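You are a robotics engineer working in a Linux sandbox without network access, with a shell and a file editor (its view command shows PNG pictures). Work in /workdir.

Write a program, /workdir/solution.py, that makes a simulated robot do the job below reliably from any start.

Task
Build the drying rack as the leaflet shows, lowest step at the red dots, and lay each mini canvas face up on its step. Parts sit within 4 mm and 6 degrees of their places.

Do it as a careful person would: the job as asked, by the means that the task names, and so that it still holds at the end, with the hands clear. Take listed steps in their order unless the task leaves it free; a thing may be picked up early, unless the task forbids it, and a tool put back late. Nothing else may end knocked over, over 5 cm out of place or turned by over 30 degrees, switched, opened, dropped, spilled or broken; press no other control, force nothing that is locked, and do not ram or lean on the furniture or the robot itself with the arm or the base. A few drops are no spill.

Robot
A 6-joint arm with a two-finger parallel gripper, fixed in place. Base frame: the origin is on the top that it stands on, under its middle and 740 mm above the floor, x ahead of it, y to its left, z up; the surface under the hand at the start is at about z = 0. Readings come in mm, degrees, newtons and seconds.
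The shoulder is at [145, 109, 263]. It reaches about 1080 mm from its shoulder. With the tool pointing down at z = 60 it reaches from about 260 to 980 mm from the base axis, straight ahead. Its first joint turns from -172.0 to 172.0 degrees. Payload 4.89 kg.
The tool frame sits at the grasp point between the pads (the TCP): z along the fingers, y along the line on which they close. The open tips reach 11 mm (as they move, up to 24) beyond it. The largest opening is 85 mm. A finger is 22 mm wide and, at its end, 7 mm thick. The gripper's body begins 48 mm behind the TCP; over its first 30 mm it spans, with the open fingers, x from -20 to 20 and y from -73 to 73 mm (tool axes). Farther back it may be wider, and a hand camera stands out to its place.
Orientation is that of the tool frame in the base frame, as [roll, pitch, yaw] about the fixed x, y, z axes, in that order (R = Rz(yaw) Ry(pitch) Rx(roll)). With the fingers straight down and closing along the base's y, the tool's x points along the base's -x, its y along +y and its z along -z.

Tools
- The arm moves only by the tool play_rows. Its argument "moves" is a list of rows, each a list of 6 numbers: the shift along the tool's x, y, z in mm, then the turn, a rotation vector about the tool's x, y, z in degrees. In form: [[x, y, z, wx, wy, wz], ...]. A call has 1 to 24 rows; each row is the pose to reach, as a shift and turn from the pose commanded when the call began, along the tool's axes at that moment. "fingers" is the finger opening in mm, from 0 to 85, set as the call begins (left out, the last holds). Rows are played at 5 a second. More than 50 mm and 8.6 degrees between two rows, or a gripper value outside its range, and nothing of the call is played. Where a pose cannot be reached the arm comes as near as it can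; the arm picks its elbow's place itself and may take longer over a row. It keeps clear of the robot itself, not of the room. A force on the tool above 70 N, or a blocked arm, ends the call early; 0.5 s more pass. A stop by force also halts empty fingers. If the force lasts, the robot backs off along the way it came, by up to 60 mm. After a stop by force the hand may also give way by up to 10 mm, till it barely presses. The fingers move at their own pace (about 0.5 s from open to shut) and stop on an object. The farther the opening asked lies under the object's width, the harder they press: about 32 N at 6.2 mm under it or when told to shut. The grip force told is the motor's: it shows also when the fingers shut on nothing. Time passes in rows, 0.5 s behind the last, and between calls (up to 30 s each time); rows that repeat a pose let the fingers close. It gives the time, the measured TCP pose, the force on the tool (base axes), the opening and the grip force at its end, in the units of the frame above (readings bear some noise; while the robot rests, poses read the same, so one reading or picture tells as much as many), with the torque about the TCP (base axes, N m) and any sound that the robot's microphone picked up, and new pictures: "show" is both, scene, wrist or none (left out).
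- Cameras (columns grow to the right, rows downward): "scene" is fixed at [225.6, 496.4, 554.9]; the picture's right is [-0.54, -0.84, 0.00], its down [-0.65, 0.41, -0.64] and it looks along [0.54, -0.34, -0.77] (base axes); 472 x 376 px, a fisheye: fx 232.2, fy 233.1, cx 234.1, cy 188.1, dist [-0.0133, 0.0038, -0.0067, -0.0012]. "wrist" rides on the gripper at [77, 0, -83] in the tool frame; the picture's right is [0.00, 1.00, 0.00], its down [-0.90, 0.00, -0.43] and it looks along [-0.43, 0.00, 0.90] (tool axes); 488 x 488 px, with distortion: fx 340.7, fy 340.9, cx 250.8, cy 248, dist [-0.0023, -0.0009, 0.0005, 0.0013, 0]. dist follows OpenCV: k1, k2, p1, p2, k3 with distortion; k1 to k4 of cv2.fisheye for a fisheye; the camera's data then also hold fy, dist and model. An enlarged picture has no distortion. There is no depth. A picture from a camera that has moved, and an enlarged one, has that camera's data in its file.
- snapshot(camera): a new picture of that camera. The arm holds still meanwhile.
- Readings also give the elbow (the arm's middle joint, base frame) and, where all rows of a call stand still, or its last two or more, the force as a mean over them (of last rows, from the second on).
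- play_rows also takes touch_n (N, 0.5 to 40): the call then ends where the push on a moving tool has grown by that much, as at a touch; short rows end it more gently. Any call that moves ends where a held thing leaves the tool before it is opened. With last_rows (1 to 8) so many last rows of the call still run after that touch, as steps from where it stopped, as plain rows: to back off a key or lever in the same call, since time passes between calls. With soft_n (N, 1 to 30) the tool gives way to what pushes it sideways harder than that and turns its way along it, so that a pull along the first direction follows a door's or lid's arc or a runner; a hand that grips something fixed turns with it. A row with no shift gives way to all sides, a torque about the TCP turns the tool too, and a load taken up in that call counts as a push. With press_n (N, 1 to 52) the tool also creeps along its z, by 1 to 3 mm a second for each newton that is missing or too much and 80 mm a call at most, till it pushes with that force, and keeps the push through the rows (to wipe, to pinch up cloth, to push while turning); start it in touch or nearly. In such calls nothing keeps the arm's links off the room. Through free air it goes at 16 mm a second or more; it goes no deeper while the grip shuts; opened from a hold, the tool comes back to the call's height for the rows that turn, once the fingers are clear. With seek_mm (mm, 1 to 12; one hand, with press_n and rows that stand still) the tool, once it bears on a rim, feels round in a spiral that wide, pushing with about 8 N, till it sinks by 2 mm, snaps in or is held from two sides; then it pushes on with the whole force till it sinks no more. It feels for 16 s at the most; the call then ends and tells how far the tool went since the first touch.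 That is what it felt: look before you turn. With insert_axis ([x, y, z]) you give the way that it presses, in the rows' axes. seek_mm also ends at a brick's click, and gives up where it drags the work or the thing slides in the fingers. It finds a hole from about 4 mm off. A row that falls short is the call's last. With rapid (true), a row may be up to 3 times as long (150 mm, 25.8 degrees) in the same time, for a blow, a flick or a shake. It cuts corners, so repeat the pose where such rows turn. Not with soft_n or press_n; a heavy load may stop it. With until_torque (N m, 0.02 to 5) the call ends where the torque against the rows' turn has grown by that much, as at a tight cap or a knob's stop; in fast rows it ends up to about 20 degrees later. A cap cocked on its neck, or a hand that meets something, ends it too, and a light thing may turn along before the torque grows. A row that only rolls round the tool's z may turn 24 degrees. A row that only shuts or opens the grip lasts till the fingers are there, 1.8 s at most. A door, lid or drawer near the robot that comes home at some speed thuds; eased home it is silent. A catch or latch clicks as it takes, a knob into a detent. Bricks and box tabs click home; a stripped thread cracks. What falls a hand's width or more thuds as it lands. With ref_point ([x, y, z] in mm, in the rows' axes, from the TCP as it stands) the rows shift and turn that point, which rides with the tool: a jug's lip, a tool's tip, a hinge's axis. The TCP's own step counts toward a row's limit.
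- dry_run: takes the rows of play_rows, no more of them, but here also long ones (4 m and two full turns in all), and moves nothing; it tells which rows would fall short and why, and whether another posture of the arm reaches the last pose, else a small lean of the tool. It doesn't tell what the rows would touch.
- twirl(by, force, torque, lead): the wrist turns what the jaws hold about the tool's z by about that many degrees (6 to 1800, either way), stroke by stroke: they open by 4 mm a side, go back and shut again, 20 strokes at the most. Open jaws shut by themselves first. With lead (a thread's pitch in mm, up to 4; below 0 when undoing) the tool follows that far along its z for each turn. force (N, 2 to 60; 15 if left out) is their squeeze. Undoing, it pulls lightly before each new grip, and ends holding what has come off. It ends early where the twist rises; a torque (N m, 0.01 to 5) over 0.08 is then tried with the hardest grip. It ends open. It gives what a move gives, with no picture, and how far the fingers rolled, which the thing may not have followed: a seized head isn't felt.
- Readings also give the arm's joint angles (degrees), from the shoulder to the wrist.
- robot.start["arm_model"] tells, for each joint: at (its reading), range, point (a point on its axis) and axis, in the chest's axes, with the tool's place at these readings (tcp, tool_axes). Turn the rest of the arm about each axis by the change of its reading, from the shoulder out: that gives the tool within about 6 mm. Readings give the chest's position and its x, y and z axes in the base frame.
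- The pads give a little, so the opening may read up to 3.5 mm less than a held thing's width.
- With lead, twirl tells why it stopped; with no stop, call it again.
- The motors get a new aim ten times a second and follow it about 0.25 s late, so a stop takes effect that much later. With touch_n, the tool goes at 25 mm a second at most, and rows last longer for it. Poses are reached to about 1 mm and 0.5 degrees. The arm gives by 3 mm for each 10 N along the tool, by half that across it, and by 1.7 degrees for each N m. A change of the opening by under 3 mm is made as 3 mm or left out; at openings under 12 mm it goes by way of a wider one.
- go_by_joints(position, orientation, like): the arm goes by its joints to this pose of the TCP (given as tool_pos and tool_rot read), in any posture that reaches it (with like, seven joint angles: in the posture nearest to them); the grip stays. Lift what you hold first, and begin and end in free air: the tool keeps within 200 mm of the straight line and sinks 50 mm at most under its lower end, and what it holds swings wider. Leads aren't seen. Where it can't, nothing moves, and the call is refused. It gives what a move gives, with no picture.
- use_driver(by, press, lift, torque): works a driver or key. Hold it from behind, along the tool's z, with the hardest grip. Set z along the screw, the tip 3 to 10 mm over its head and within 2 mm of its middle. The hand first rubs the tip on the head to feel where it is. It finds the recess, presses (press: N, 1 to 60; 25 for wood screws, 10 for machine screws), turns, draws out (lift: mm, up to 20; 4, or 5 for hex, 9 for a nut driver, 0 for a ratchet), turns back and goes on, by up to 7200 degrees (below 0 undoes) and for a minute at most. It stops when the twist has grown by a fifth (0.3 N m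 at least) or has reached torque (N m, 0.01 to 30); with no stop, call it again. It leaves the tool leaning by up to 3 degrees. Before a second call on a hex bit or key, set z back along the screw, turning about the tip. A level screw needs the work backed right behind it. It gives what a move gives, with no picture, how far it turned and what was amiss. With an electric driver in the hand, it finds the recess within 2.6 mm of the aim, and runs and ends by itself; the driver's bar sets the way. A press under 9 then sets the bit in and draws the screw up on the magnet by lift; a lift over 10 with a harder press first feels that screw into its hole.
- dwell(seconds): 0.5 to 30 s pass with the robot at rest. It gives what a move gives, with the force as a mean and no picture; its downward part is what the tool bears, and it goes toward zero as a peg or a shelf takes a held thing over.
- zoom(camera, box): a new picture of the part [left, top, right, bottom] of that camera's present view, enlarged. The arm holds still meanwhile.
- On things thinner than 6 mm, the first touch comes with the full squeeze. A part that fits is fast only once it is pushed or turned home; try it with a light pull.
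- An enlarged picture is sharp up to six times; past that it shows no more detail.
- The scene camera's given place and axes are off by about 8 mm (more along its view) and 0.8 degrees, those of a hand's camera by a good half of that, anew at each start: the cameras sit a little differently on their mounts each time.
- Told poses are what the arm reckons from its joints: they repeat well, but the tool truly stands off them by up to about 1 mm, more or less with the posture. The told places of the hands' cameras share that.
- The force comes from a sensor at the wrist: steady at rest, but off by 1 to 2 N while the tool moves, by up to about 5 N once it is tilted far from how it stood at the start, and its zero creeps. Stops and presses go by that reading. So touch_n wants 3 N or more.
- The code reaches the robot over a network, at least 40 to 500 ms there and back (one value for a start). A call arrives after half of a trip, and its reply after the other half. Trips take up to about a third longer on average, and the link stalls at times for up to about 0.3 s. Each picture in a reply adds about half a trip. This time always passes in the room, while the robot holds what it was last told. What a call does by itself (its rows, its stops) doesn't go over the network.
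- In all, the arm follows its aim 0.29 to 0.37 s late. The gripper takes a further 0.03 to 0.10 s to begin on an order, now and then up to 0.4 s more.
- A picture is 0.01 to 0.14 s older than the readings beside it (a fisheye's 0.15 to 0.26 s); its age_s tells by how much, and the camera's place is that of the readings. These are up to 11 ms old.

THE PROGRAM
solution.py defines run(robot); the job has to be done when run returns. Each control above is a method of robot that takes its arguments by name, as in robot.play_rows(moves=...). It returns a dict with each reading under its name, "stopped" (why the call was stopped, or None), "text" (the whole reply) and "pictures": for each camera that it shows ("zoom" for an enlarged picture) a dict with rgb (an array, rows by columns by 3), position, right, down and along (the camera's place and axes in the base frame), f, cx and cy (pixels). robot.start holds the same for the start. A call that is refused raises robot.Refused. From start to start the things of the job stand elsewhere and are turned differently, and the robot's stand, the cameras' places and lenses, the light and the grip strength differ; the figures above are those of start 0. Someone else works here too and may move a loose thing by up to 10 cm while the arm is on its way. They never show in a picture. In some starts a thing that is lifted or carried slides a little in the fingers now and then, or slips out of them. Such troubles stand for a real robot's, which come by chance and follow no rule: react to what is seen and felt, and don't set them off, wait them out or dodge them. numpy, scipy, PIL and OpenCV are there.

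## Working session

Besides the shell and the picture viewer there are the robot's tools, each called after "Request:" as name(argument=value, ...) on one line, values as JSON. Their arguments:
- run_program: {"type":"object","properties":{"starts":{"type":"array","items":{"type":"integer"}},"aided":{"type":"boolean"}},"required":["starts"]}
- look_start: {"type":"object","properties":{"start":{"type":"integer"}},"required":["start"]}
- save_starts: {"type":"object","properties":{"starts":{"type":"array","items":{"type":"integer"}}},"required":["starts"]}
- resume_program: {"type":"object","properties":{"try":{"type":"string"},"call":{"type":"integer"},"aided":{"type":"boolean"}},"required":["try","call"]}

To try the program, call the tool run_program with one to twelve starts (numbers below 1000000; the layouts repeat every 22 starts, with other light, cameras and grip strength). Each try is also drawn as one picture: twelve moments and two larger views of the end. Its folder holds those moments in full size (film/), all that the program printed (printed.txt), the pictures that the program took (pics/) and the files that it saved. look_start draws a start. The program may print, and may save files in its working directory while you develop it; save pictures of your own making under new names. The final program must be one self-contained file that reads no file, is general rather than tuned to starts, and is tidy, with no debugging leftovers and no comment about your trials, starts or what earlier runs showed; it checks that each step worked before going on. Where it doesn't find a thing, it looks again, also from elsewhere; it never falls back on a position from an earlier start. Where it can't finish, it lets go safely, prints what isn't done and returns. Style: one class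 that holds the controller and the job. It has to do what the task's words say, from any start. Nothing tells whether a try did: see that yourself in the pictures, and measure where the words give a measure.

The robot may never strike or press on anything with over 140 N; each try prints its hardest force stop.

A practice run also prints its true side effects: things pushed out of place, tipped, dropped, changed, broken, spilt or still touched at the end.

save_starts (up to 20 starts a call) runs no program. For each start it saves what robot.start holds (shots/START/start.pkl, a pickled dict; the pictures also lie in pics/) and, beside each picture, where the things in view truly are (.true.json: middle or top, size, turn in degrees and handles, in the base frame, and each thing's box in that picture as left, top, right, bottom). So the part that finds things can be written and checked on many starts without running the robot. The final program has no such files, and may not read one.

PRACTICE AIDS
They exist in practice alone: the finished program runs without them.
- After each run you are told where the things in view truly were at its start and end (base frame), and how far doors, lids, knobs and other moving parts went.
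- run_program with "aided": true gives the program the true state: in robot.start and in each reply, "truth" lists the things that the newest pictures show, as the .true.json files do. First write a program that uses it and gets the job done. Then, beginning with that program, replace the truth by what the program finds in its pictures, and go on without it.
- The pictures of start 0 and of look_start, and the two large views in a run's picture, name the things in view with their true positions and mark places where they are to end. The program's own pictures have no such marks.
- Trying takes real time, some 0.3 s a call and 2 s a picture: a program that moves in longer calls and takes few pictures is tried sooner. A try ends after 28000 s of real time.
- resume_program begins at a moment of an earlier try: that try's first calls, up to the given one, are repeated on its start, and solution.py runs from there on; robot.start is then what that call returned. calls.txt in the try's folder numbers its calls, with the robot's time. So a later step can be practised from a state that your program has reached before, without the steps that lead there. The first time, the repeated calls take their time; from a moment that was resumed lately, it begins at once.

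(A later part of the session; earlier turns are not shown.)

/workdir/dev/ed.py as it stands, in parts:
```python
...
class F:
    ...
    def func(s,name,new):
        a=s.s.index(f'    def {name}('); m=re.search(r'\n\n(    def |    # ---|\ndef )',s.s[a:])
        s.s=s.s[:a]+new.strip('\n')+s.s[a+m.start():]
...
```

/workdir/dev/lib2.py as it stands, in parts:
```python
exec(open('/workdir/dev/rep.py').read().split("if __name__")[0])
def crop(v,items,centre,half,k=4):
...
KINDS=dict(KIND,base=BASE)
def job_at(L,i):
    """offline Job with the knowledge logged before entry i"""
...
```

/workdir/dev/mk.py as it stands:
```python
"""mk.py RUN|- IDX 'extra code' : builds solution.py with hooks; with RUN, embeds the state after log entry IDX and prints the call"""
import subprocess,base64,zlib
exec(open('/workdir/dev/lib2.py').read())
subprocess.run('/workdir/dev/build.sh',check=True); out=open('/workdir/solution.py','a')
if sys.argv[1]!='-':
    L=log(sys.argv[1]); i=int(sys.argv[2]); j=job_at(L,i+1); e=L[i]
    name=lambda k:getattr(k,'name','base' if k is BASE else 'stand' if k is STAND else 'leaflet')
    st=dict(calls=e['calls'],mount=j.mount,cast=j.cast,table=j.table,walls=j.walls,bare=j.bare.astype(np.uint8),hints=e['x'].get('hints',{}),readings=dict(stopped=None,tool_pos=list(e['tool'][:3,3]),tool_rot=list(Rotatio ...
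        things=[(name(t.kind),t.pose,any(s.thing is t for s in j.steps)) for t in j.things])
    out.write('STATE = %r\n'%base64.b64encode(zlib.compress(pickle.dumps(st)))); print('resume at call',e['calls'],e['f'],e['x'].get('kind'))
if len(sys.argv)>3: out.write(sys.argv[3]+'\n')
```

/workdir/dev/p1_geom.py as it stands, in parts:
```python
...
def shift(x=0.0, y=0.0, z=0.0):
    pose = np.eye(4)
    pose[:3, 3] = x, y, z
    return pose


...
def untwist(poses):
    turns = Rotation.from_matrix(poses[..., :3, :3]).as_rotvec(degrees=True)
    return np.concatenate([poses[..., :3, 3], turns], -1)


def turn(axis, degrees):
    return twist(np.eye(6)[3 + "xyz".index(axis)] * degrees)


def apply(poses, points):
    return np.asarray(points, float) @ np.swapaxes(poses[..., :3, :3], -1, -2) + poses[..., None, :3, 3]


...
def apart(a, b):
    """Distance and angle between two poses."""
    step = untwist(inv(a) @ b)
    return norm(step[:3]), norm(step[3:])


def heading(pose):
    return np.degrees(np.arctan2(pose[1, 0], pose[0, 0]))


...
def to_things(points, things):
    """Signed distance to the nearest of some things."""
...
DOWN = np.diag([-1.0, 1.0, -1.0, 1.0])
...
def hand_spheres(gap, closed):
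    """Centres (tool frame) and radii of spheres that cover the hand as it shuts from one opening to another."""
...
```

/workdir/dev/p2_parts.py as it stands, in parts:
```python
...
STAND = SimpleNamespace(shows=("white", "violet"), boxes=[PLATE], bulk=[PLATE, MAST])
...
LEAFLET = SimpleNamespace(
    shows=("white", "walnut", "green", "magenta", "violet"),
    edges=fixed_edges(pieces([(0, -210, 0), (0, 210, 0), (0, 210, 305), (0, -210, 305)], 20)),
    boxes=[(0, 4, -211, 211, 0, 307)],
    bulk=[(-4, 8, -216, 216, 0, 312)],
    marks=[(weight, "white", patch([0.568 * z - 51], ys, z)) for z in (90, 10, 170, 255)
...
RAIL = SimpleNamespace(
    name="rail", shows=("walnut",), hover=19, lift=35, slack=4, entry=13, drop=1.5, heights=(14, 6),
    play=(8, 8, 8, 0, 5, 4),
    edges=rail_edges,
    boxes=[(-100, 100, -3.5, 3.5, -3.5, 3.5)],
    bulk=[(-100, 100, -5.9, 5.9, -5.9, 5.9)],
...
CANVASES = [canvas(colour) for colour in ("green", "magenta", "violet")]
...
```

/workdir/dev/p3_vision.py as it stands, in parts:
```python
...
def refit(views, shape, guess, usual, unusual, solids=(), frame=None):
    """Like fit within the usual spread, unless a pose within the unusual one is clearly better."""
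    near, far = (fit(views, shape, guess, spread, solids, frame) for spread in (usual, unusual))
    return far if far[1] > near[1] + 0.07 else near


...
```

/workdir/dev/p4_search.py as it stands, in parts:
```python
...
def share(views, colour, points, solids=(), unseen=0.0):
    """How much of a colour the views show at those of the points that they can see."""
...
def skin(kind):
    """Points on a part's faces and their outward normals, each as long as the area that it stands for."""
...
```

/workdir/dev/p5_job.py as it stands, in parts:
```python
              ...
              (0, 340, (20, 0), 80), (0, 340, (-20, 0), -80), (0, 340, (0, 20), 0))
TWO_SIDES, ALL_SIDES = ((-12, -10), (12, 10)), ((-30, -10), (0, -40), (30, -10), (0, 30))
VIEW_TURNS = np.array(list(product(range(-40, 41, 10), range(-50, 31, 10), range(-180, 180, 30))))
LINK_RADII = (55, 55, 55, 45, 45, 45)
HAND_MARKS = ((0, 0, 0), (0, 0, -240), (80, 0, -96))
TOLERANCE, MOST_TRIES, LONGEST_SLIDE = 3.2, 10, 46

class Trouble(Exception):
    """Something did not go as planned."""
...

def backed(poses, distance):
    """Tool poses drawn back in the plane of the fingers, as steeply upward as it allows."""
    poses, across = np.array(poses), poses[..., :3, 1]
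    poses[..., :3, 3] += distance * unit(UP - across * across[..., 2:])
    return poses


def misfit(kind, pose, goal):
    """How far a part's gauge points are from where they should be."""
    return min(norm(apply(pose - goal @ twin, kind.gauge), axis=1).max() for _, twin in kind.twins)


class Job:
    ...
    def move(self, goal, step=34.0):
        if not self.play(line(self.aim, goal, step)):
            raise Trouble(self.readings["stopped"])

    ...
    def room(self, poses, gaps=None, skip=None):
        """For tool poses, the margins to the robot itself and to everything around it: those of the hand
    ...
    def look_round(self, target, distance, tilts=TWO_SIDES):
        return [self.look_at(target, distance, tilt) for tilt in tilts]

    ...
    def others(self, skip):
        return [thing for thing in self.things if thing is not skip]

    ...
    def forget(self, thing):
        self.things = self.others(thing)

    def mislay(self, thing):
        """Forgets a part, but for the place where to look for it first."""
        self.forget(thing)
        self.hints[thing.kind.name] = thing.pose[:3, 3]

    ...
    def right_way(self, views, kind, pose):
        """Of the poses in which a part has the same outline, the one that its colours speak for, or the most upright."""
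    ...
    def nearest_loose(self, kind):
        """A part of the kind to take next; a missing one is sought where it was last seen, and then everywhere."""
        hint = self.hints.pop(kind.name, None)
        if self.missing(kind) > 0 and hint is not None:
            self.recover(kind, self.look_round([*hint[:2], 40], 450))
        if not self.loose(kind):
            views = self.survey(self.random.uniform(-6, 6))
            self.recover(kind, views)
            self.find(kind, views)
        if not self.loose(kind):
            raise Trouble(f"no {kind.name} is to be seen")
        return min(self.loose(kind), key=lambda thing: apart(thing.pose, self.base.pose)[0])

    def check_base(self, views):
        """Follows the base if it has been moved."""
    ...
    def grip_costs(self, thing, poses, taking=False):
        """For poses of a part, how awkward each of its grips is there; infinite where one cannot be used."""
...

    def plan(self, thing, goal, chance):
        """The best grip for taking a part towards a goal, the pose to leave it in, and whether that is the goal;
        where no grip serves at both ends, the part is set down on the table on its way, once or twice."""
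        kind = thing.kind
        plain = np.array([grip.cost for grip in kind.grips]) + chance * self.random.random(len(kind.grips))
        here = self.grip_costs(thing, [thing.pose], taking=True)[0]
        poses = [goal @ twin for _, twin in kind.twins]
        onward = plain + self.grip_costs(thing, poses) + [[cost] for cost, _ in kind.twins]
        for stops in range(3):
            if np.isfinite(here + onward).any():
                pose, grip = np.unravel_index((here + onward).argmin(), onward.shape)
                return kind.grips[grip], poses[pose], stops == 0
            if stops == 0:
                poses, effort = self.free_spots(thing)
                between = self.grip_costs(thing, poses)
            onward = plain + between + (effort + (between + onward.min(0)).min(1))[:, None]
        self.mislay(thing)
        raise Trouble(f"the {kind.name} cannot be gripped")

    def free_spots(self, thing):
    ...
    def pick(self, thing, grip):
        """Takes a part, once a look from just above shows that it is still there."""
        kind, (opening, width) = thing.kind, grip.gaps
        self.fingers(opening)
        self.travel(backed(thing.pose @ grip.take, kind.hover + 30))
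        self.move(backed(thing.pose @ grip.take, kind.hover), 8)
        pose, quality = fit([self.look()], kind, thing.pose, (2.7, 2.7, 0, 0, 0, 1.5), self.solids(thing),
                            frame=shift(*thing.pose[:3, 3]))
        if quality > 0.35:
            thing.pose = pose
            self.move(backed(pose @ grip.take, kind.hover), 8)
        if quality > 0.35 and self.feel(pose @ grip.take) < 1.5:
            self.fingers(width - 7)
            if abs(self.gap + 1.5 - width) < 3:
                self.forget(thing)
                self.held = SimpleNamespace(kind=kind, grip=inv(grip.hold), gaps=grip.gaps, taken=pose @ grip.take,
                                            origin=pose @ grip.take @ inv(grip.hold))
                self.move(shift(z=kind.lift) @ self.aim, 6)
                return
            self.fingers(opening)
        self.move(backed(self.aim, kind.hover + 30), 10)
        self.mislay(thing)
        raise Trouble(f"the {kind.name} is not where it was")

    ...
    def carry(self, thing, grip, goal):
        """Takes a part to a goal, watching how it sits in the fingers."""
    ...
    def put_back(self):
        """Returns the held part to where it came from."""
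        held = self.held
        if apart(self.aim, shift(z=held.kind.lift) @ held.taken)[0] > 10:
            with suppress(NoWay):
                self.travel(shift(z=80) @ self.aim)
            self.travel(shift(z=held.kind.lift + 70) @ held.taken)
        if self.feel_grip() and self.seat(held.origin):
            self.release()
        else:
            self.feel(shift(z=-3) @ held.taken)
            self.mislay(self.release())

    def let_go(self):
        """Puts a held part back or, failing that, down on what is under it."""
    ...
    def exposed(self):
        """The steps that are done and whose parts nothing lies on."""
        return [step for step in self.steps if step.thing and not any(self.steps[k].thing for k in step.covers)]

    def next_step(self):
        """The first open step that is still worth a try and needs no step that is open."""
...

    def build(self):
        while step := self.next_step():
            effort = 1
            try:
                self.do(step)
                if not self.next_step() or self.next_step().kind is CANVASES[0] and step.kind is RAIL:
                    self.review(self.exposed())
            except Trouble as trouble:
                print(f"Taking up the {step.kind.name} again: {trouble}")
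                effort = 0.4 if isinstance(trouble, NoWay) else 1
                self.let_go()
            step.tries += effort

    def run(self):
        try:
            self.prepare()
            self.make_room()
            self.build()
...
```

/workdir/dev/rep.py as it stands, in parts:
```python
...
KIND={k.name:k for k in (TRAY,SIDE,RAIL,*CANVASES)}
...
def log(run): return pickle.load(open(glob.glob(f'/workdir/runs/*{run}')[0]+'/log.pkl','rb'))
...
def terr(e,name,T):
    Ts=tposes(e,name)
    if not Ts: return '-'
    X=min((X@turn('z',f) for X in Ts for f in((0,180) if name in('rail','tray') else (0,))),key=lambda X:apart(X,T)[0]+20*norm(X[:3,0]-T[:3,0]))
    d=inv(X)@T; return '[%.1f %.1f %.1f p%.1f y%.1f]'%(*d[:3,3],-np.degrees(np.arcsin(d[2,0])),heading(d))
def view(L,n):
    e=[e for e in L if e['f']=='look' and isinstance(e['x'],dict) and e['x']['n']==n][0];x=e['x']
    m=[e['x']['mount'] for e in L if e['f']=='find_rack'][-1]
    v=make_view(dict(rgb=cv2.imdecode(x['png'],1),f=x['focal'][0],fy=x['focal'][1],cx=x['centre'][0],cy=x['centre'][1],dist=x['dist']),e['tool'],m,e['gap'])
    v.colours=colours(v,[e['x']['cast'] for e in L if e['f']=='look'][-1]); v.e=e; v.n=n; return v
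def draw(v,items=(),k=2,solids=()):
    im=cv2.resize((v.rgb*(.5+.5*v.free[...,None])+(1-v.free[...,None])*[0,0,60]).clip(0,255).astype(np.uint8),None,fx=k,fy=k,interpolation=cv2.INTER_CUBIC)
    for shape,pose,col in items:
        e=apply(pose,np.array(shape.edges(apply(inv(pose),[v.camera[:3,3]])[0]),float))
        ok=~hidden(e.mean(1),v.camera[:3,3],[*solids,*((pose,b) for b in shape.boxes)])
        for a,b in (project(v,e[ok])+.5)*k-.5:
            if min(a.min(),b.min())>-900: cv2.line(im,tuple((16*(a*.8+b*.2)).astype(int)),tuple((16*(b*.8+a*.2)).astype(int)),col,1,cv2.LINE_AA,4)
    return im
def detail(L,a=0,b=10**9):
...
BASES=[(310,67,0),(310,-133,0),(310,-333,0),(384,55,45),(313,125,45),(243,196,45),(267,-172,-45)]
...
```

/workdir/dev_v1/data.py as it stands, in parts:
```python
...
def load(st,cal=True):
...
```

```bash
cd /workdir && cat > /tmp/e.py <<'E'
import sys; sys.path.insert(0,'/workdir/dev'); from ed import F
with F('p5_job') as f:
    f.rep('''TWO_SIDES, ALL_SIDES = ((-12, -10), (12, 10)), ((-30, -10), (0, -40), (30, -10), (0, 30))
''','''TWO_SIDES, OTHER_SIDES = ((-12, -10), (12, 10)), ((20, -20), (-20, 10))
ALL_SIDES = ((-30, -10), (0, -40), (30, -10), (0, 30))
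''')
    f.rep('''def backed(''','''class NoGrip(Trouble):
    """There is no room for the hand at a part."""


class Unseen(Trouble):
    """A part cannot be found."""


def backed(''')
    f.rep('raise Trouble(f"no {kind.name} is to be seen")','raise Unseen(f"no {kind.name} is to be seen")')
    f.func('review','''
    def sighting(self, step, views):
        """The pose of a step's part if the views show it at or near its place."""
        kind, solids = step.kind, self.solids()
        usual = np.minimum(kind.play, (2, 2, 0.7, 0.5, 0.4, 1))
        pose, quality = refit(views, kind, self.base.pose @ step.place, usual, kind.play, solids)
        _, colour, points = kind.marks[0]
        if quality + 0.5 * share(views, colour, apply(pose, points), solids) > 0.64:
            return self.right_way(views, kind, pose)
        return None

    def review(self, steps):
        """Checks that the parts of these steps are in their places, and reopens the steps where two looks deny it."""
        centre = apply(self.base.pose, [(0, 0, 90)])[0]
        views = self.look_round(centre, 340)
        self.check_base(views)
        for step in steps:
            thing, goal = step.thing, self.base.pose @ step.place
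            self.forget(thing)
            pose = self.sighting(step, views)
            if (pose is None or misfit(step.kind, pose, goal) > TOLERANCE) and len(views) == len(TWO_SIDES):
                self.things.append(thing)
                views = views + self.look_round(centre, 310, OTHER_SIDES)
                self.forget(thing)
                pose = self.sighting(step, views)
            if pose is None:
                step.thing, self.hints[step.kind.name] = None, goal[:3, 3]
            else:
                thing.pose = pose
                self.things.append(thing)
                step.thing = thing if misfit(step.kind, pose, goal) < TOLERANCE else None
''')
    f.rep('''    def plan(self, thing, goal, chance):''','''    def comes_free(self, thing, grip):
        """Whether a part can be raised in a grip without taking others along."""
        tool = thing.pose @ grip.take
        way = np.array([backed(tool, distance) for distance in range(10, 130, 6)]) @ inv(tool) @ thing.pose
        loose = [other for other in self.others(thing) if other.kind is RAIL or other.kind in CANVASES]
        return to_things(apply(way, skin(thing.kind)[0]), loose).min() > -4

    def plan(self, thing, goal, chance):''')
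    f.rep('''        poses = [goal @ twin for _, twin in kind.twins]
''','''        here[[k for k in np.flatnonzero(np.isfinite(here)) if not self.comes_free(thing, kind.grips[k])]] = np.inf
        if np.isinf(here).all():
            raise NoGrip(f"the {kind.name} cannot be gripped")
        poses = [goal @ twin for _, twin in kind.twins]
''')
    f.rep('''        self.mislay(thing)
        raise Trouble(f"the {kind.name} cannot be gripped")
''','''        raise NoGrip(f"the {kind.name} cannot be brought to its place")
''')
    f.rep("self.move(shift(z=kind.lift) @ self.aim, 6)","self.move(backed(self.aim, kind.lift), 6)")
    f.rep("if apart(self.aim, shift(z=held.kind.lift) @ held.taken)[0] > 10:","if apart(self.aim, backed(held.taken, held.kind.lift))[0] > 10:")
    f.func('do','''
    def bring(self, thing, goal, chance):
        """Carries a part to a goal and returns it; where that takes a new grip, it is left on the way for now."""
        grip, place, final = self.plan(thing, goal, chance)
        thing = self.carry(thing, grip, place)
        if final:
            return thing
        self.mislay(thing)
        return None

    def dig_out(self, thing, step):
        """Takes the rails and canvases near a fallen part back to where they lay, until it can follow them."""
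        column = apply(np.array([shift(z=z) for z in range(0, 130, 6)]) @ thing.pose, skin(thing.kind)[0])
        while True:
            near = [(to_things(column, [other.thing]).min(), other) for other in self.exposed()
                    if other.kind is RAIL or other.kind in CANVASES]
            near = [other for distance, other in sorted(near, key=itemgetter(0)) if distance < 60]
            for other in near:
                with suppress(NoGrip):
                    plan = self.plan(other.thing, other.home, 0)
                    taken, other.thing = other.thing, None
                    self.carry(taken, *plan[:2])
                    break
            else:
                self.mislay(thing)
                raise NoGrip(f"the {thing.kind.name} cannot be gripped")
            with suppress(NoGrip):
                self.bring(thing, step.home, 0)
                return

    def do(self, step):
        """Brings a part to the step's place, or nearer to it; after a mishap the rack is looked over first."""
        thing, goal = self.nearest_loose(step.kind), self.base.pose @ step.place
        if misfit(step.kind, thing.pose, goal) < TOLERANCE:
            step.thing = thing
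            return
        if self.shaken:
            clear = [other for other in self.exposed()
                     if to_things(apply(other.thing.pose, skin(other.kind)[0]), [thing]).min() > 35]
            self.shaken = len(clear) < len(self.exposed())
            self.review(clear)
            if self.next_step() is not step:
                return
        if step.home is None or thing.pose[2, 3] < 15 and thing.pose[2, 2] > 0.9995:
            step.home = thing.pose
        try:
            step.thing = self.bring(thing, goal, 8 * step.tries)
        except NoGrip:
            self.dig_out(thing, step)
        if step.thing:
            self.review([step])
''')
    f.func('build','''
    def build(self):
        told = None
        while step := self.next_step():
            effort = 1
            try:
                self.do(step)
                if not self.next_step() or self.next_step().kind is CANVASES[0] and step.kind is RAIL:
                    self.review(self.exposed())
            except Trouble as trouble:
                if str(trouble) != told:
                    told = str(trouble)
                    print(f"Taking up the {step.kind.name} again: {told}")
                effort = {NoWay: 0.4, NoGrip: 2, Unseen: 3}.get(type(trouble), 1)
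                self.let_go()
            step.tries += effort
''')
E
python3 /tmp/e.py; sed -i 's/MOST_TRIES, LONGEST_SLIDE = 3.2, 10, 46/MOST_TRIES, LONGEST_SLIDE = 3.2, 14, 46/' dev/p5_job.py; cat > /tmp/c.py <<'E'
exec(open('/workdir/dev/lib2.py').read())
import time
KINDS.update(stand=STAND,leaflet=LEAFLET)
C=pickle.load(open('/workdir/dev/cases.pkl','rb'))
for k in (0,4,8):
    c=C[k]; L=log(c['run']); j=job_at(L,c['i']); K=KIND[c['name']]
    j.things=[SimpleNamespace(kind=KINDS[n],pose=p) for n,p in c['things']]; t=SimpleNamespace(kind=K,pose=c['found']); j.things.append(t)
    s=[s for s in j.steps if s.kind is K][0]; t0=time.time()
    h=j.grip_costs(t,[t.pose],True)[0]; print(k,len(K.grips),'feasible',np.isfinite(h).sum(),'free',sum(j.comes_free(t,K.grips[n]) for n in np.flatnonzero(np.isfinite(h))))
    try: g,p,fin=j.plan(t,j.base.pose@s.place,0); print('  ',g.cost,g.gaps,untwist(inv(DOWN)@g.take),untwist(p),fin,time.time()-t0)
    except Trouble as e: print('  ',repr(e),time.time()-t0)
E
python3 /tmp/c.py
```

```text
0 614 feasible 0 free 0
   NoGrip('the green canvas cannot be gripped') 0.06301021575927734
4 614 feasible 8 free 8
   264 (85, 50.8) [ 63.8  -3.9 -16.7 -38.   11.6 141.7] [ 435.1 -388.4    8.5    0.     0.   -46. ] False 15.891676902770996
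8 614 feasible 0 free 0
   NoGrip('the violet canvas cannot be gripped') 0.10444164276123047
```

```bash
cd /workdir && cat > /tmp/c.py <<'E'
exec(open('/workdir/dev/lib2.py').read())
KINDS.update(stand=STAND,leaflet=LEAFLET)
C=pickle.load(open('/workdir/dev/cases.pkl','rb'))
for k in (0,8):
    c=C[k]; L=log(c['run']); j=job_at(L,c['i']); K=KIND[c['name']]
    j.things=[SimpleNamespace(kind=KINDS[n],pose=p) for n,p in c['things']]; t=SimpleNamespace(kind=K,pose=c['found']); j.things.append(t)
    print(t.pose[:3].round(2).tolist()); R=[]
    for g in K.grips:
        T=t.pose@g.take
        if T[2,2]<-.3:
            way=np.array([backed(T,d) for d in (0,25,55)]+[shift(z=35)@T]); o,f=j.room(way,g.gaps,t)
            ce,ra=hand_spheres(*g.gaps); P=apply(T,ce); d=np.minimum(to_things(P,j.others(t)),P[:,2])-ra
            R.append((min(o.min()-1,f.min()+.5),o,f,g.gaps,untwist(inv(DOWN)@g.take),T[2,1],ce[d.argmin()],P[d.argmin()]))
    for r in sorted(R,key=lambda r:-r[0])[:4]: print('  ',*r[1:])
E
python3 /tmp/c.py
```

```text
[[-0.21, -0.45, -0.86, 232.51], [-0.9, 0.43, -0.0, -161.42], [0.37, 0.78, -0.5, 85.59]]
   [ 62.8  84.3 111.6  76.8] [-0.7  9.9 17.5 19.8] (61, 50.8) [ -70.2   -0.    21.8 -164.4    0.   -73.2] -0.7811135056825028 [10.  37.  19.4] [ 253.  -221.5   83.1]
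   [ 57.2  77.8 104.6  70.2] [-2.3  7.9 15.7 16.2] (61, 50.8) [ -63.    -0.    16.5 -171.7    0.   -54.1] -0.7811135056825029 [ 0.  37.  19.4] [ 238.9 -224.1   76.3]
   [ 56.9  77.2 103.6  69.5] [-2.6  5.6 16.6  9.1] (61, 50.8) [-59.8   0.   16.4   0.  160.    0. ] 0.7811135056825028 [-10.  -37.   10.4] [ 248.1 -219.5   79.1]
   [ 63.5  84.6 111.7  77.2] [-3.  10.6 16.3 19. ] (61, 50.8) [ -66.7   -0.    23.  -171.7    0.   -54.1] -0.7811135056825029 [10.  37.  19.4] [ 250.4 -220.    80.7]
[[0.01, -0.9, -0.44, 460.99], [1.0, 0.01, 0.01, -80.74], [-0.0, -0.44, 0.9, 19.75]]
   [ 96.7 113.8 114.5 127.3] [-0.8  9.9 19.  16.5] (61, 50.8) [ -14.8   -0.   -21.8   73.2    0.  -164.4] 0.4425179678181751 [-10.   37.   19.4] [493.8 -58.6  37.3]
   [105.7 121.6 125.4 136.2] [-1.  19.7 44.5 16.2] (61, 50.8) [  15.2    0.   -21.8   73.2    0.  -164.4] 0.4425179678181751 [-10.   37.   19.4] [493.4 -88.6  37.4]
   [93.7 91.1 85.6 99. ] [-1.1 19.6 40.6 16.2] (61, 50.8) [  11.7    0.   -23.    54.1    0.  -171.7] 0.44251796781817515 [-10.   37.   19.4] [493.4 -89.9  37.4]
   [52.3 42.7 34.9 52.6] [-1.2 19.5 42.4 16.1] (61, 50.8) [  7.    0.  -22.9   0.  -20.    0. ] -0.4425179678181751 [ 10.  -37.   19.4] [493.5 -90.9  37.3]
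```

```bash
cd /workdir && cat > /tmp/e.py <<'E'
import sys; sys.path.insert(0,'/workdir/dev'); from ed import F
with F('p5_job') as f:
    f.rep('''    def grip_costs(self, thing, poses, taking=False):
        """For poses of a part, how awkward each of its grips is there; infinite where one cannot be used."""''',
'''    def grip_costs(self, thing, poses, taking=False, least=-0.5):
        """For poses of a part, how awkward each of its grips is there; infinite where the hand has not the least room."""''')
    f.rep("> [[1], [-0.5]]).all(0)","> [[1], [least]]).all(0)")
    f.rep("(free[:-1].min(0) > -0.5), awkward","(free[:-1].min(0) > least), awkward")
    f.rep('''        here = self.grip_costs(thing, [thing.pose], taking=True)[0]
        here[[k for k in np.flatnonzero(np.isfinite(here)) if not self.comes_free(thing, kind.grips[k])]] = np.inf
        if np.isinf(here).all():
            raise NoGrip(f"the {kind.name} cannot be gripped")
''','''        for least in (-0.5, -3):
            here = self.grip_costs(thing, [thing.pose], True, least)[0]
            here[[k for k in np.flatnonzero(np.isfinite(here)) if not self.comes_free(thing, kind.grips[k])]] = np.inf
            if np.isfinite(here).any():
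                break
        else:
            raise NoGrip(f"the {kind.name} cannot be gripped")
''')
E
python3 /tmp/e.py; python3 - <<'E'
exec(open('/workdir/dev/lib2.py').read())
L=log('028_start2'); i=[i for i,e in enumerate(L[:1501]) if e['f']=='plan'][-1]; detail(L,i,1504)
E
python3 dev/mk.py - 0 'RANDOM = lambda r: [[c, r.uniform(.62, .95)] for c in ("green", "magenta", "violet")]'
```

```text
1490 PLAN green canvas True grip [  64.3    3.   -16.7   40.     9.2 -149.4] to [262.   72.9  91.6  -0.3   0.1 134.9] cpu0
1491  play {'fingers': 85} left [ 0.8 -0.3 -0.5] gap 85.0 [-0.6, 0.0, -1.6]  
1497  fit green canvas [193] q0.42 moved [ 1.  -0.9  0.  -0.  -0.  -0.3] [-8.9 0.4 4.4 p-1.1 y179.9]
1499  play {'touch_n': 5} left [-0.1 -1.   0.7] gap 85.0 [0.4, 0.1, -1.1]  
1500  play {'fingers': 43.8} left [-1.7 -1.8  5.6] gap 46.5 [-10.4, -8.4, 21.0]  
1501  play {} left [  1.9   1.5 -16.1] gap 43.7 [0.1, 0.9, -2.6] stopped in row 6: the held thing left th Trouble('the green canvas slipped out')
1502 PICK t1407 call 760 cpu0 Trouble('the green canvas slipped out')
1503 DO t1407 call 760 cpu0 Trouble('the green canvas slipped out')
1647 solution.py
```

Request:
run_program(starts=[1,2,4], aided=true)

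```text
start 1: the program ran to its end; ended at 1040 s after 571 calls; force stops 0; side effects: none; picture: runs/029_start1/film.png
truly, at the start (base frame, mm): drip tray middle [284.0, -355.0, 15.0], turned -101.0 degrees; stepped side middle [352.0, 75.0, 72.0], turned -97.0 degrees; stepped side middle [347.0, 30.0, 72.0], turned -97.0 degrees; wooden rail middle [254.0, 231.0, 14.0], turned -69.0 degrees; wooden rail middle [288.0, 244.0, 14.0], turned -69.0 degrees; wooden rail middle [321.0, 257.0, 14.0], turned -69.0 degrees; wooden rail middle [355.0, 270.0, 14.0], turned -69.0 degrees; wooden rail middle [388.0, 283.0, 14.0], turned -69.0 degrees; wooden rail middle [422.0, 296.0, 14.0], turned -69.0 degrees; green mini canvas middle [382.0, -583.0, 9.0], turned -75.0 degrees; magenta mini canvas middle [531.0, -543.0, 9.0], turned -53.0 degrees; violet mini canvas middle [209.0, -552.0, 9.0], turned -127.0 degrees; leaflet middle [579.0, -214.0, 133.0], turned -90.0 degrees; oak base middle [310.0, -133.0, 18.0], turned -90.0 degrees
truly, at the end (base frame, mm): drip tray middle [310.0, -133.0, 44.0], turned -90.0 degrees; stepped side middle [311.0, -45.0, 77.0], turned -90.0 degrees; stepped side middle [311.0, -221.0, 77.0], turned -90.0 degrees; wooden rail middle [223.0, -133.0, 77.0], turned 90.0 degrees; wooden rail middle [255.0, -134.0, 77.0], turned 90.0 degrees; wooden rail middle [295.0, -133.0, 107.0], turned 90.0 degrees; wooden rail middle [327.0, -134.0, 107.0], turned -90.0 degrees; wooden rail middle [367.0, -134.0, 137.0], turned 90.0 degrees; wooden rail middle [398.0, -134.0, 137.0], turned -90.0 degrees; green mini canvas middle [238.0, -134.0, 91.0], turned -90.0 degrees; magenta mini canvas middle [310.0, -133.0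, 121.0], turned -91.0 degrees; violet mini canvas middle [381.0, -132.0, 151.0], turned -90.0 degrees; leaflet middle [579.0, -214.0, 133.0], turned -90.0 degrees; oak base middle [310.0, -133.0, 18.0], turned -90.0 degrees; side stand middle [349.0, 52.0, 13.0], turned -97.0 degrees
drops [('green', 0.71), ('magenta', 0.91), ('violet', 0.95)]
Taking up the green canvas again: the green canvas is not where it was
Taking up the green canvas again: the green canvas slipped out
Taking up the magenta canvas again: the magenta canvas slipped out
Taking up the violet canvas again: the violet canvas slipped out
The rack is built and the canvases lie on it.

start 2: the program ran to its end; ended at 2439 s after 1251 calls; force stops 0; side effects: none; picture: runs/029_start2/film.png
truly, at the start (base frame, mm): drip tray middle [490.0, 1.0, 15.0], turned -42.0 degrees; stepped side middle [209.0, 300.0, 72.0], turned -51.0 degrees; stepped side middle [237.0, 265.0, 72.0], turned -51.0 degrees; wooden rail middle [8.0, 410.0, 14.0], turned -61.0 degrees; wooden rail middle [39.0, 427.0, 14.0], turned -61.0 degrees; wooden rail middle [71.0, 444.0, 14.0], turned -61.0 degrees; wooden rail middle [103.0, 462.0, 14.0], turned -61.0 degrees; wooden rail middle [134.0, 479.0, 14.0], turned -61.0 degrees; wooden rail middle [166.0, 496.0, 14.0], turned -61.0 degrees; green mini canvas middle [696.0, -157.0, 9.0], turned 162.0 degrees; magenta mini canvas middle [767.0, 45.0, 9.0], turned -12.0 degrees; violet mini canvas middle [406.0, -219.0, 9.0], turned -161.0 degrees; rail cradle middle [87.0, 453.0, 7.0], turned 29.0 degrees; side stand middle [223.0, 283.0, 13.0], turned -51.0 degrees; leaflet middle [549.0, 276.0, 133.0], turned -45.0 degrees
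truly, at the end (base frame, mm): drip tray middle [314.0, 125.0, 44.0], turned 135.0 degrees; stepped side middle [251.0, 188.0, 77.0], turned -45.0 degrees; stepped side middle [376.0, 63.0, 77.0], turned -45.0 degrees; wooden rail middle [376.0, 188.0, 137.0], turned 135.0 degrees; wooden rail middle [353.0, 166.0, 137.0], turned 135.0 degrees; wooden rail middle [302.0, 115.0, 107.0], turned -45.0 degrees; wooden rail middle [274.0, 86.0, 77.0], turned 135.0 degrees; wooden rail middle [251.0, 64.0, 77.0], turned 135.0 degrees; wooden rail middle [324.0, 137.0, 107.0], turned 135.0 degrees; green mini canvas middle [262.0, 74.0, 91.0], turned -45.0 degrees; magenta mini canvas middle [452.0, 228.0, 24.0], turned -45.0 degrees; violet mini canvas middle [363.0, 177.0, 151.0], turned -45.0 degrees; leaflet middle [549.0, 277.0, 133.0], turned -45.0 degrees; oak base middle [313.0, 125.0, 18.0], turned -45.0 degrees; side stand middle [223.0, 283.0, 13.0], turned -51.0 degrees
drops [('green', 0.85), ('magenta', 0.63), ('violet', 0.88)]
Taking up the tray again: the tray is not where it was
Taking up the rail again: the rail slid in the fingers
Taking up the green canvas again: the green canvas slipped out
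Taking up the magenta canvas again: the magenta canvas slipped out
Taking up the magenta canvas again: the magenta canvas cannot be gripped
Taking up the rail again: the rail slid in the fingers
Taking up the magenta canvas again: the magenta canvas cannot be gripped
Taking up the rail again: the rail slid in the fingers
Taking up the magenta canvas again: the magenta canvas cannot be gripped
Taking up the rail again: the rail slid in the fingers
Taking up the rail again: the rail does not go down in its place
Taking up the magenta canvas again: the magenta canvas cannot be gripped
Taking up the rail again: the rail is not where it was
Taking up the rail again: the rail slid in the fingers
Taking up the violet canvas again: the violet canvas slipped out
Not in place: magenta canvas

start 4: the program ran to its end; ended at 958 s after 496 calls; force stops 0; side effects: none; picture: runs/029_start4/film.png
truly, at the start (base frame, mm): drip tray middle [339.0, -154.0, 15.0], turned -91.0 degrees; stepped side middle [328.0, 276.0, 72.0], turned -101.0 degrees; stepped side middle [319.0, 232.0, 72.0], turned -101.0 degrees; wooden rail middle [196.0, 490.0, 14.0], turned -111.0 degrees; wooden rail middle [230.0, 477.0, 14.0], turned -111.0 degrees; wooden rail middle [263.0, 464.0, 14.0], turned -111.0 degrees; wooden rail middle [297.0, 452.0, 14.0], turned -111.0 degrees; wooden rail middle [331.0, 439.0, 14.0], turned -111.0 degrees; wooden rail middle [364.0, 426.0, 14.0], turned -111.0 degrees; green mini canvas middle [333.0, -298.0, 9.0], turned -170.0 degrees; magenta mini canvas middle [585.0, -345.0, 9.0], turned -84.0 degrees; violet mini canvas middle [128.0, -355.0, 9.0], turned 160.0 degrees; leaflet middle [574.0, 6.0, 133.0], turned -91.0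 degrees; oak base middle [310.0, 67.0, 18.0], turned -90.0 degrees
truly, at the end (base frame, mm): drip tray middle [310.0, 67.0, 44.0], turned -90.0 degrees; stepped side middle [311.0, 155.0, 77.0], turned -90.0 degrees; stepped side middle [311.0, -21.0, 77.0], turned -90.0 degrees; wooden rail middle [398.0, 68.0, 137.0], turned 90.0 degrees; wooden rail middle [367.0, 66.0, 137.0], turned 90.0 degrees; wooden rail middle [327.0, 66.0, 107.0], turned 90.0 degrees; wooden rail middle [294.0, 66.0, 107.0], turned 90.0 degrees; wooden rail middle [255.0, 68.0, 77.0], turned 90.0 degrees; wooden rail middle [223.0, 66.0, 77.0], turned -90.0 degrees; green mini canvas middle [239.0, 67.0, 91.0], turned -90.0 degrees; magenta mini canvas middle [311.0, 66.0, 121.0], turned -90.0 degrees; violet mini canvas middle [383.0, 68.0, 151.0], turned -90.0 degrees; leaflet middle [575.0, 6.0, 133.0], turned -91.0 degrees; oak base middle [310.0, 67.0, 18.0], turned -90.0 degrees; side stand middle [324.0, 254.0, 13.0], turned -101.0 degrees
drops [('green', 0.89), ('magenta', 0.84), ('violet', 0.67)]
Taking up the green canvas again: the green canvas slipped out
Taking up the magenta canvas again: the magenta canvas slipped out
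Taking up the violet canvas again: the violet canvas slipped out
The rack is built and the canvases lie on it.
```

```bash
cd /workdir && python3 dev/rep.py b 029_start2 | cut -c1-1500; cat > /tmp/b.py <<'E'
exec(open('/workdir/dev/lib2.py').read())
L=log('029_start2'); ims=[]
for i,e in enumerate(L):
    if e['f']=='do' and e['err'] and ('slid' in e['err'] or 'go down' in e['err']):
        g=[n for n in range(i) if L[n]['f']=='feel_grip'][-1]; lk=[n for n in range(g) if L[n]['f']=='look'][-1]
        fs=L[lk+1:g]; v=view(L,L[lk]['x']['n']); P=L[g]['tool']@L[g]['x']['grip']
        print(i,[round(float(f['q']),2) for f in fs],terr(L[lk],'rail',P),[t[1:4] for t in L[lk]['truth'] if 'rail' in t[0] and norm(np.array(t[1])-P[:3,3])<25])
        ims.append(cv2.resize(draw(v,[(RAIL,P,(255,255,0))],1),(380,380)))
k=[e for e in L if e['f']=='recover' and 'magenta' in e['x']['kind']][0]; ii=[n for n in range(len(L)) if L[n] is k][0]
P=[p for n,p,pl in k['x']['things'] if 'magenta' in n][0]; print(ii,P[:3].round(2).tolist(),[t for t in k['truth'] if 'magenta' in t[0]])
for n in [x['x']['n'] for x in L[:ii] if x['f']=='look'][-3:-1]: ims.append(cv2.resize(draw(view(L,n),[(CANVASES[1],P,(255,255,0))],1),(380,380)))
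while len(ims)%4: ims.append(0*ims[0])
cv2.imwrite('/tmp/b.png',np.vstack([np.hstack(ims[k:k+4]) for k in range(0,len(ims),4)])[...,::-1])
E
python3 /tmp/b.py
```

```text
029_start2 t2438 rack(313, 125, 45) [-1.1 -1.4  0.1 -0.1] | tray <<157 the tray is not where it was')>> | tray rec.... z0.6 <<262 >> | tray.. z-0.8 | side. (hand q0.37/0.46 [1.5 -0.7 -2.0 p-0.8 y0.6]). z10.8 | side.. z-0.1 | rail.. z-2.1 | rail.. z-1.6 | rail. (hand q0.41/0.51 [-1.1 -0.7 -4.1 p2.6 y0.4]) <<495 the rail slid in the fingers')>> | rail. z-2.9. (hand q0.28/0.31 [2.1 0.4 10.4 p7.1 y-0.1]) <<531 the rail slid in the fingers')>> | rail. (hand q0.55/0.69 [1.7 1.1 0.2 p-1.0 y-0.2]). z0.1. (hand q0.31/0.27 [1.0 0.1 0.1 p-0.1 y0.6]). z-0.3 | rail.. z-1.2 | rail....... z-0.4 | rail. (hand q0.44/0.53 [-0.8 -1.2 -3.4 p2.1 y0.0]).. z1.2 | gree. <<813 the green canvas slipped out')>> | gree rec. (hand q0.42/0.57 [-6.7 0.5 0.1 p0.2 y0.0]). z-1.0 | mage <<940 >> | gree.. z-0.8 | mage. (hand q0.50/0.58 [1.4 -0.3 -3.7 p-0.3 y0.2]) <<1004 the magenta canvas slipped out')>> | mage rec.. z1.0 <<1113 he magenta canvas cannot be gripped')>> | rail. (hand q0.41/0.54 [-1.3 -0.5 -3.3 p2.2 y-0.2]) <<1131 the rail slid in the fingers')>> | rail.. (hand q0.55/0.66 [-1.1 -0.8 0.6 p-1.1 y-0.1]). z-0.6. (hand q0.42/0.52 [1.5 0.8 -4.2 p-2.3 y-0.5]). z-0.9 | mage rec.. z-1.4 <<1288 he magenta canvas cannot be gripped')>> | rail. (hand q0.41/0.50 [2.2 0.9 -4.2 p-2.4 y0.5]). (hand q0.55/0.65 [1.0 1.5 0.8 p0.7 y-0.2]).. z-0.0 | mage rec. (hand q0.29/0.29 [-1.4 0.2 -0.0 p0.3 y1.0]). z1.0 <<1433 he magenta canvas cannot be gripped')>> | rail. (hand q0.42/0.50 [1.1 0.8 -5.1 p-2.8 y-0.1]) <<1451 the r
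495 [0.41, 0.51] [-1.1 -0.7 -4.1 p2.6 y0.4] [([165.0, 496.0, 48.0], -62.0, 0)]
531 [0.42, 0.47, 0.27, 0.31, 0.3, 0.55, 0.44, 0.31, 0.28, 0.31] [2.1 0.4 10.4 p7.1 y-0.1] [([72.0, 445.0, 49.0], -61.0, 0)]
1131 [0.41, 0.54] [-1.3 -0.5 -3.3 p2.2 y-0.2] [([7.0, 406.0, 48.0], -62.0, 0)]
1451 [0.42, 0.5] [1.1 0.8 -5.1 p-2.8 y-0.1] [([10.0, 408.0, 49.0], -62.0, 0)]
1625 [0.41, 0.49] [1.9 1.3 -4.5 p-2.7 y0.1] [([12.0, 407.0, 49.0], -63.0, 1)]
1703 [0.53, 0.53] [1.0 1.7 -2.5 p0.1 y-0.0] [([378.0, 186.0, 175.0], 135.0, 1)]
2170 [0.42, 0.52] [-1.2 -0.3 -4.5 p2.6 y-0.2] [([13.0, 407.0, 49.0], -63.0, 0)]
1060 [[-0.71, -0.7, -0.02, 452.12], [0.7, -0.71, -0.02, 230.84], [0.0, -0.03, 1.0, 10.07]] [('magenta mini canvas', [452.0, 228.0, 24.0], -45.0, 44, [0.0, 48.0])]
```

View /tmp/b.png

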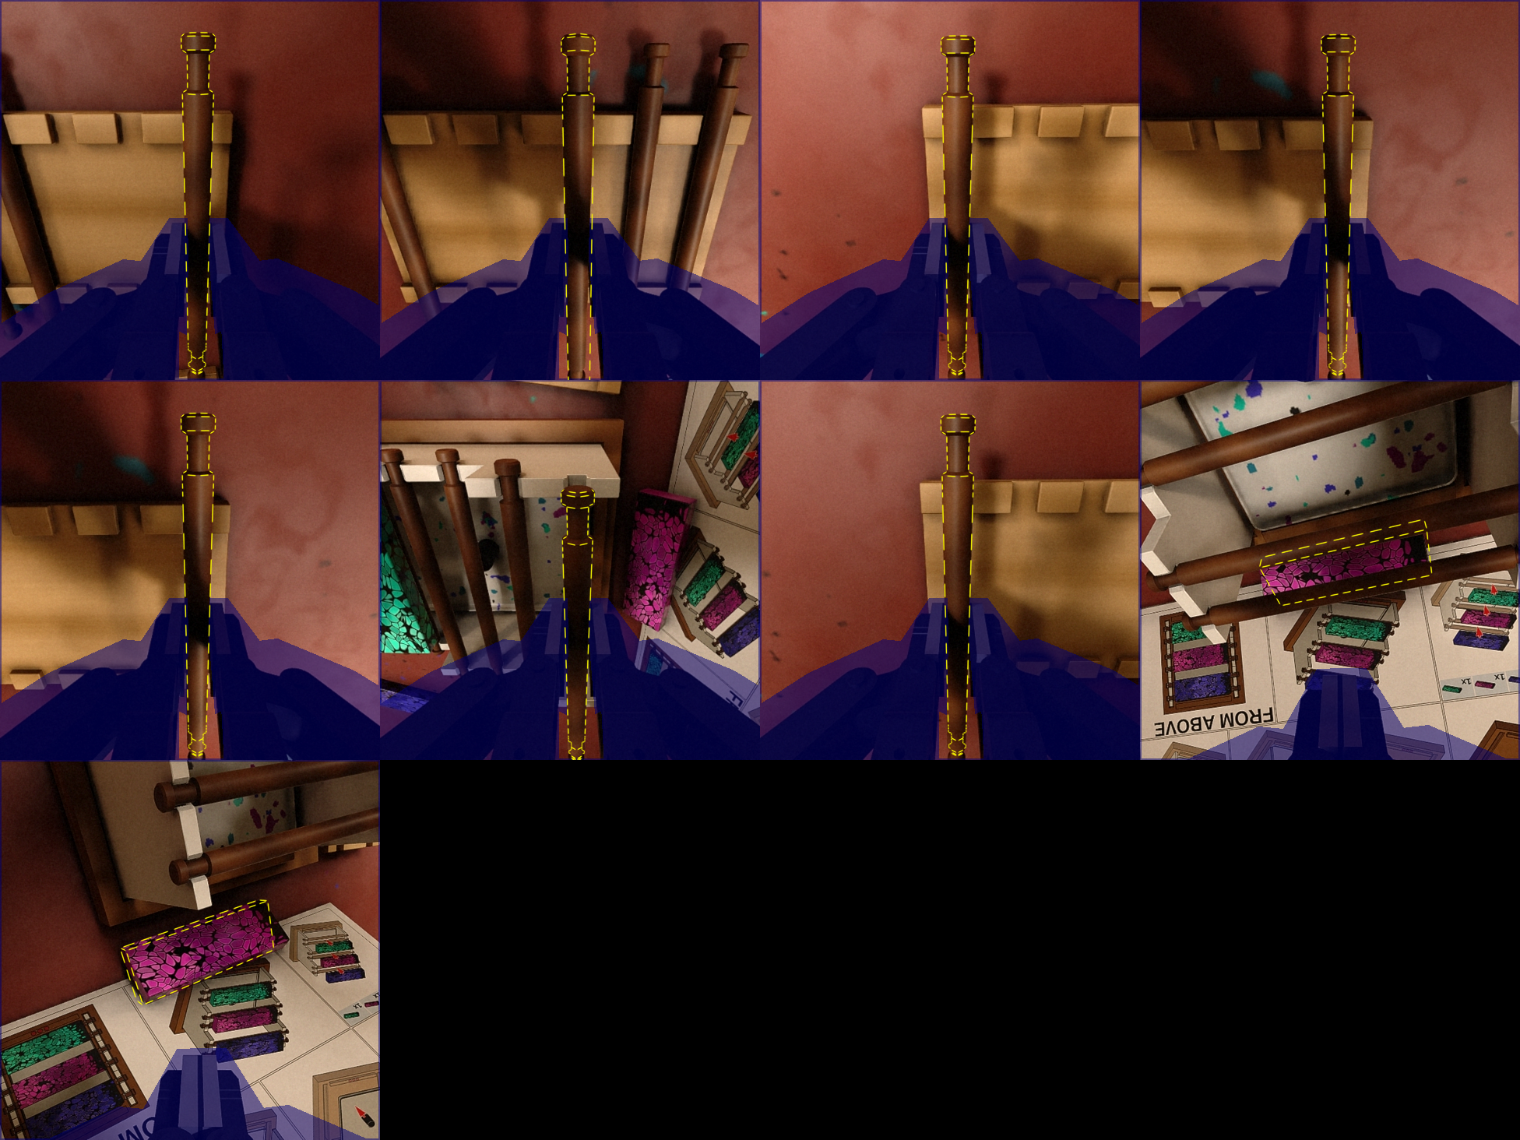

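```bash
cd /workdir && cat > /tmp/c.py <<'E'
exec(open('/workdir/dev/lib2.py').read())
np.set_printoptions(precision=2)
for s in (1,2,4):
    M=None
    for r in ('018','028','029'):
        L=log(f'{r}_start{s}'); i=[i for i,e in enumerate(L) if e['f']=='find_rack'][-1]; x=L[i]['x']; M=x['mount'] if M is None else M
        b=min(BASES,key=lambda b:norm(x['rack'][:2,3]-b[:2])); B=shift(*b[:2])@turn('z',b[2])
        print(r,s,untwist(inv(M)@x['mount']),untwist(inv(B)@x['rack']),[round(float(e['q']),2) for e in L[:i] if e['f']=='fit'][1:])
        if s==2 and r!='018':
            for e in [e for e in L[:i] if e['f']=='look'][-6:]:
                c=inv(B)@e['tool']@x['mount']; print('     ',c[:3,3].round(),c[:3,2].round(2),heading(c).round())
E
python3 /tmp/c.py
```

```text
018 1 [ 0. -0. -0. -0. -0.  0.] [-0.2  -0.6  -0.06 -0.02  0.05 -0.13] [0.78, 0.78, 0.81, 0.77, 0.8, 0.77, 0.76, 0.76]
028 1 [ 0.27 -0.03  0.19 -0.01 -0.06  0.07] [-0.18 -0.54 -0.23 -0.04  0.05 -0.2 ] [0.78, 0.78, 0.8, 0.78, 0.8, 0.77, 0.76, 0.76]
029 1 [ 0.16  0.29  0.2   0.05 -0.07  0.07] [-0.27 -0.57 -0.21 -0.    0.06 -0.19] [0.78, 0.78, 0.81, 0.78, 0.8, 0.77, 0.76, 0.76]
018 2 [ 0.  0.  0. -0. -0.  0.] [-0.98 -1.58 -0.36 -0.35 -0.02 -0.28] [0.77, 0.78, 0.79, 0.74, 0.77, 0.78, 0.81, 0.78]
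028 2 [ 0.07  0.33 -0.54  0.04  0.07 -0.11] [-0.82 -1.38  0.25 -0.26 -0.02 -0.15] [0.78, 0.78, 0.8, 0.74, 0.77, 0.77, 0.81, 0.77]
      [ -7.  -5. 430.] [ 0.18 -0.06 -0.98] 70.0
      [ -3.  71. 431.] [ 0.18 -0.01 -0.98] 86.0
      [-11. -78. 432.] [ 0.15 -0.1  -0.98] 57.0
      [ -42. -115.  349.] [ 0.18  0.48 -0.86] 160.0
      [ 34. 110. 349.] [-0.17 -0.48 -0.86] -20.0
      [103. -42. 351.] [-0.15  0.06 -0.99] 70.0
029 2 [-0.87  0.58 -0.37  0.1   0.18 -0.13] [-1.09 -1.36  0.09 -0.22 -0.06 -0.13] [0.78, 0.78, 0.8, 0.74, 0.77, 0.78, 0.81, 0.77]
      [ -6.  -6. 433.] [ 0.18 -0.06 -0.98] 70.0
      [ -3.  69. 431.] [ 0.18 -0.01 -0.98] 86.0
      [-12. -79. 431.] [ 0.15 -0.09 -0.98] 57.0
      [ -42. -116.  349.] [ 0.17  0.48 -0.86] 160.0
      [ 33. 111. 350.] [-0.17 -0.48 -0.86] -20.0
      [103. -44. 351.] [-0.16  0.06 -0.99] 70.0
018 4 [-0.  0.  0. -0.  0. -0.] [ 0.01  0.61 -0.46  0.28  0.05  0.07] [0.83, 0.79, 0.79, 0.76, 0.81, 0.74, 0.79]
028 4 [-0.06 -0.73 -0.1  -0.11  0.09 -0.2 ] [ 0.22  0.86 -0.57  0.29  0.02  0.31] [0.82, 0.8, 0.78, 0.76, 0.81, 0.74, 0.79]
029 4 [ 0.39 -0.41 -0.32 -0.09 -0.01 -0.01] [ 0.38  0.93 -0.32  0.26 -0.    0.09] [0.83, 0.8, 0.79, 0.77, 0.81, 0.74, 0.79]
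```

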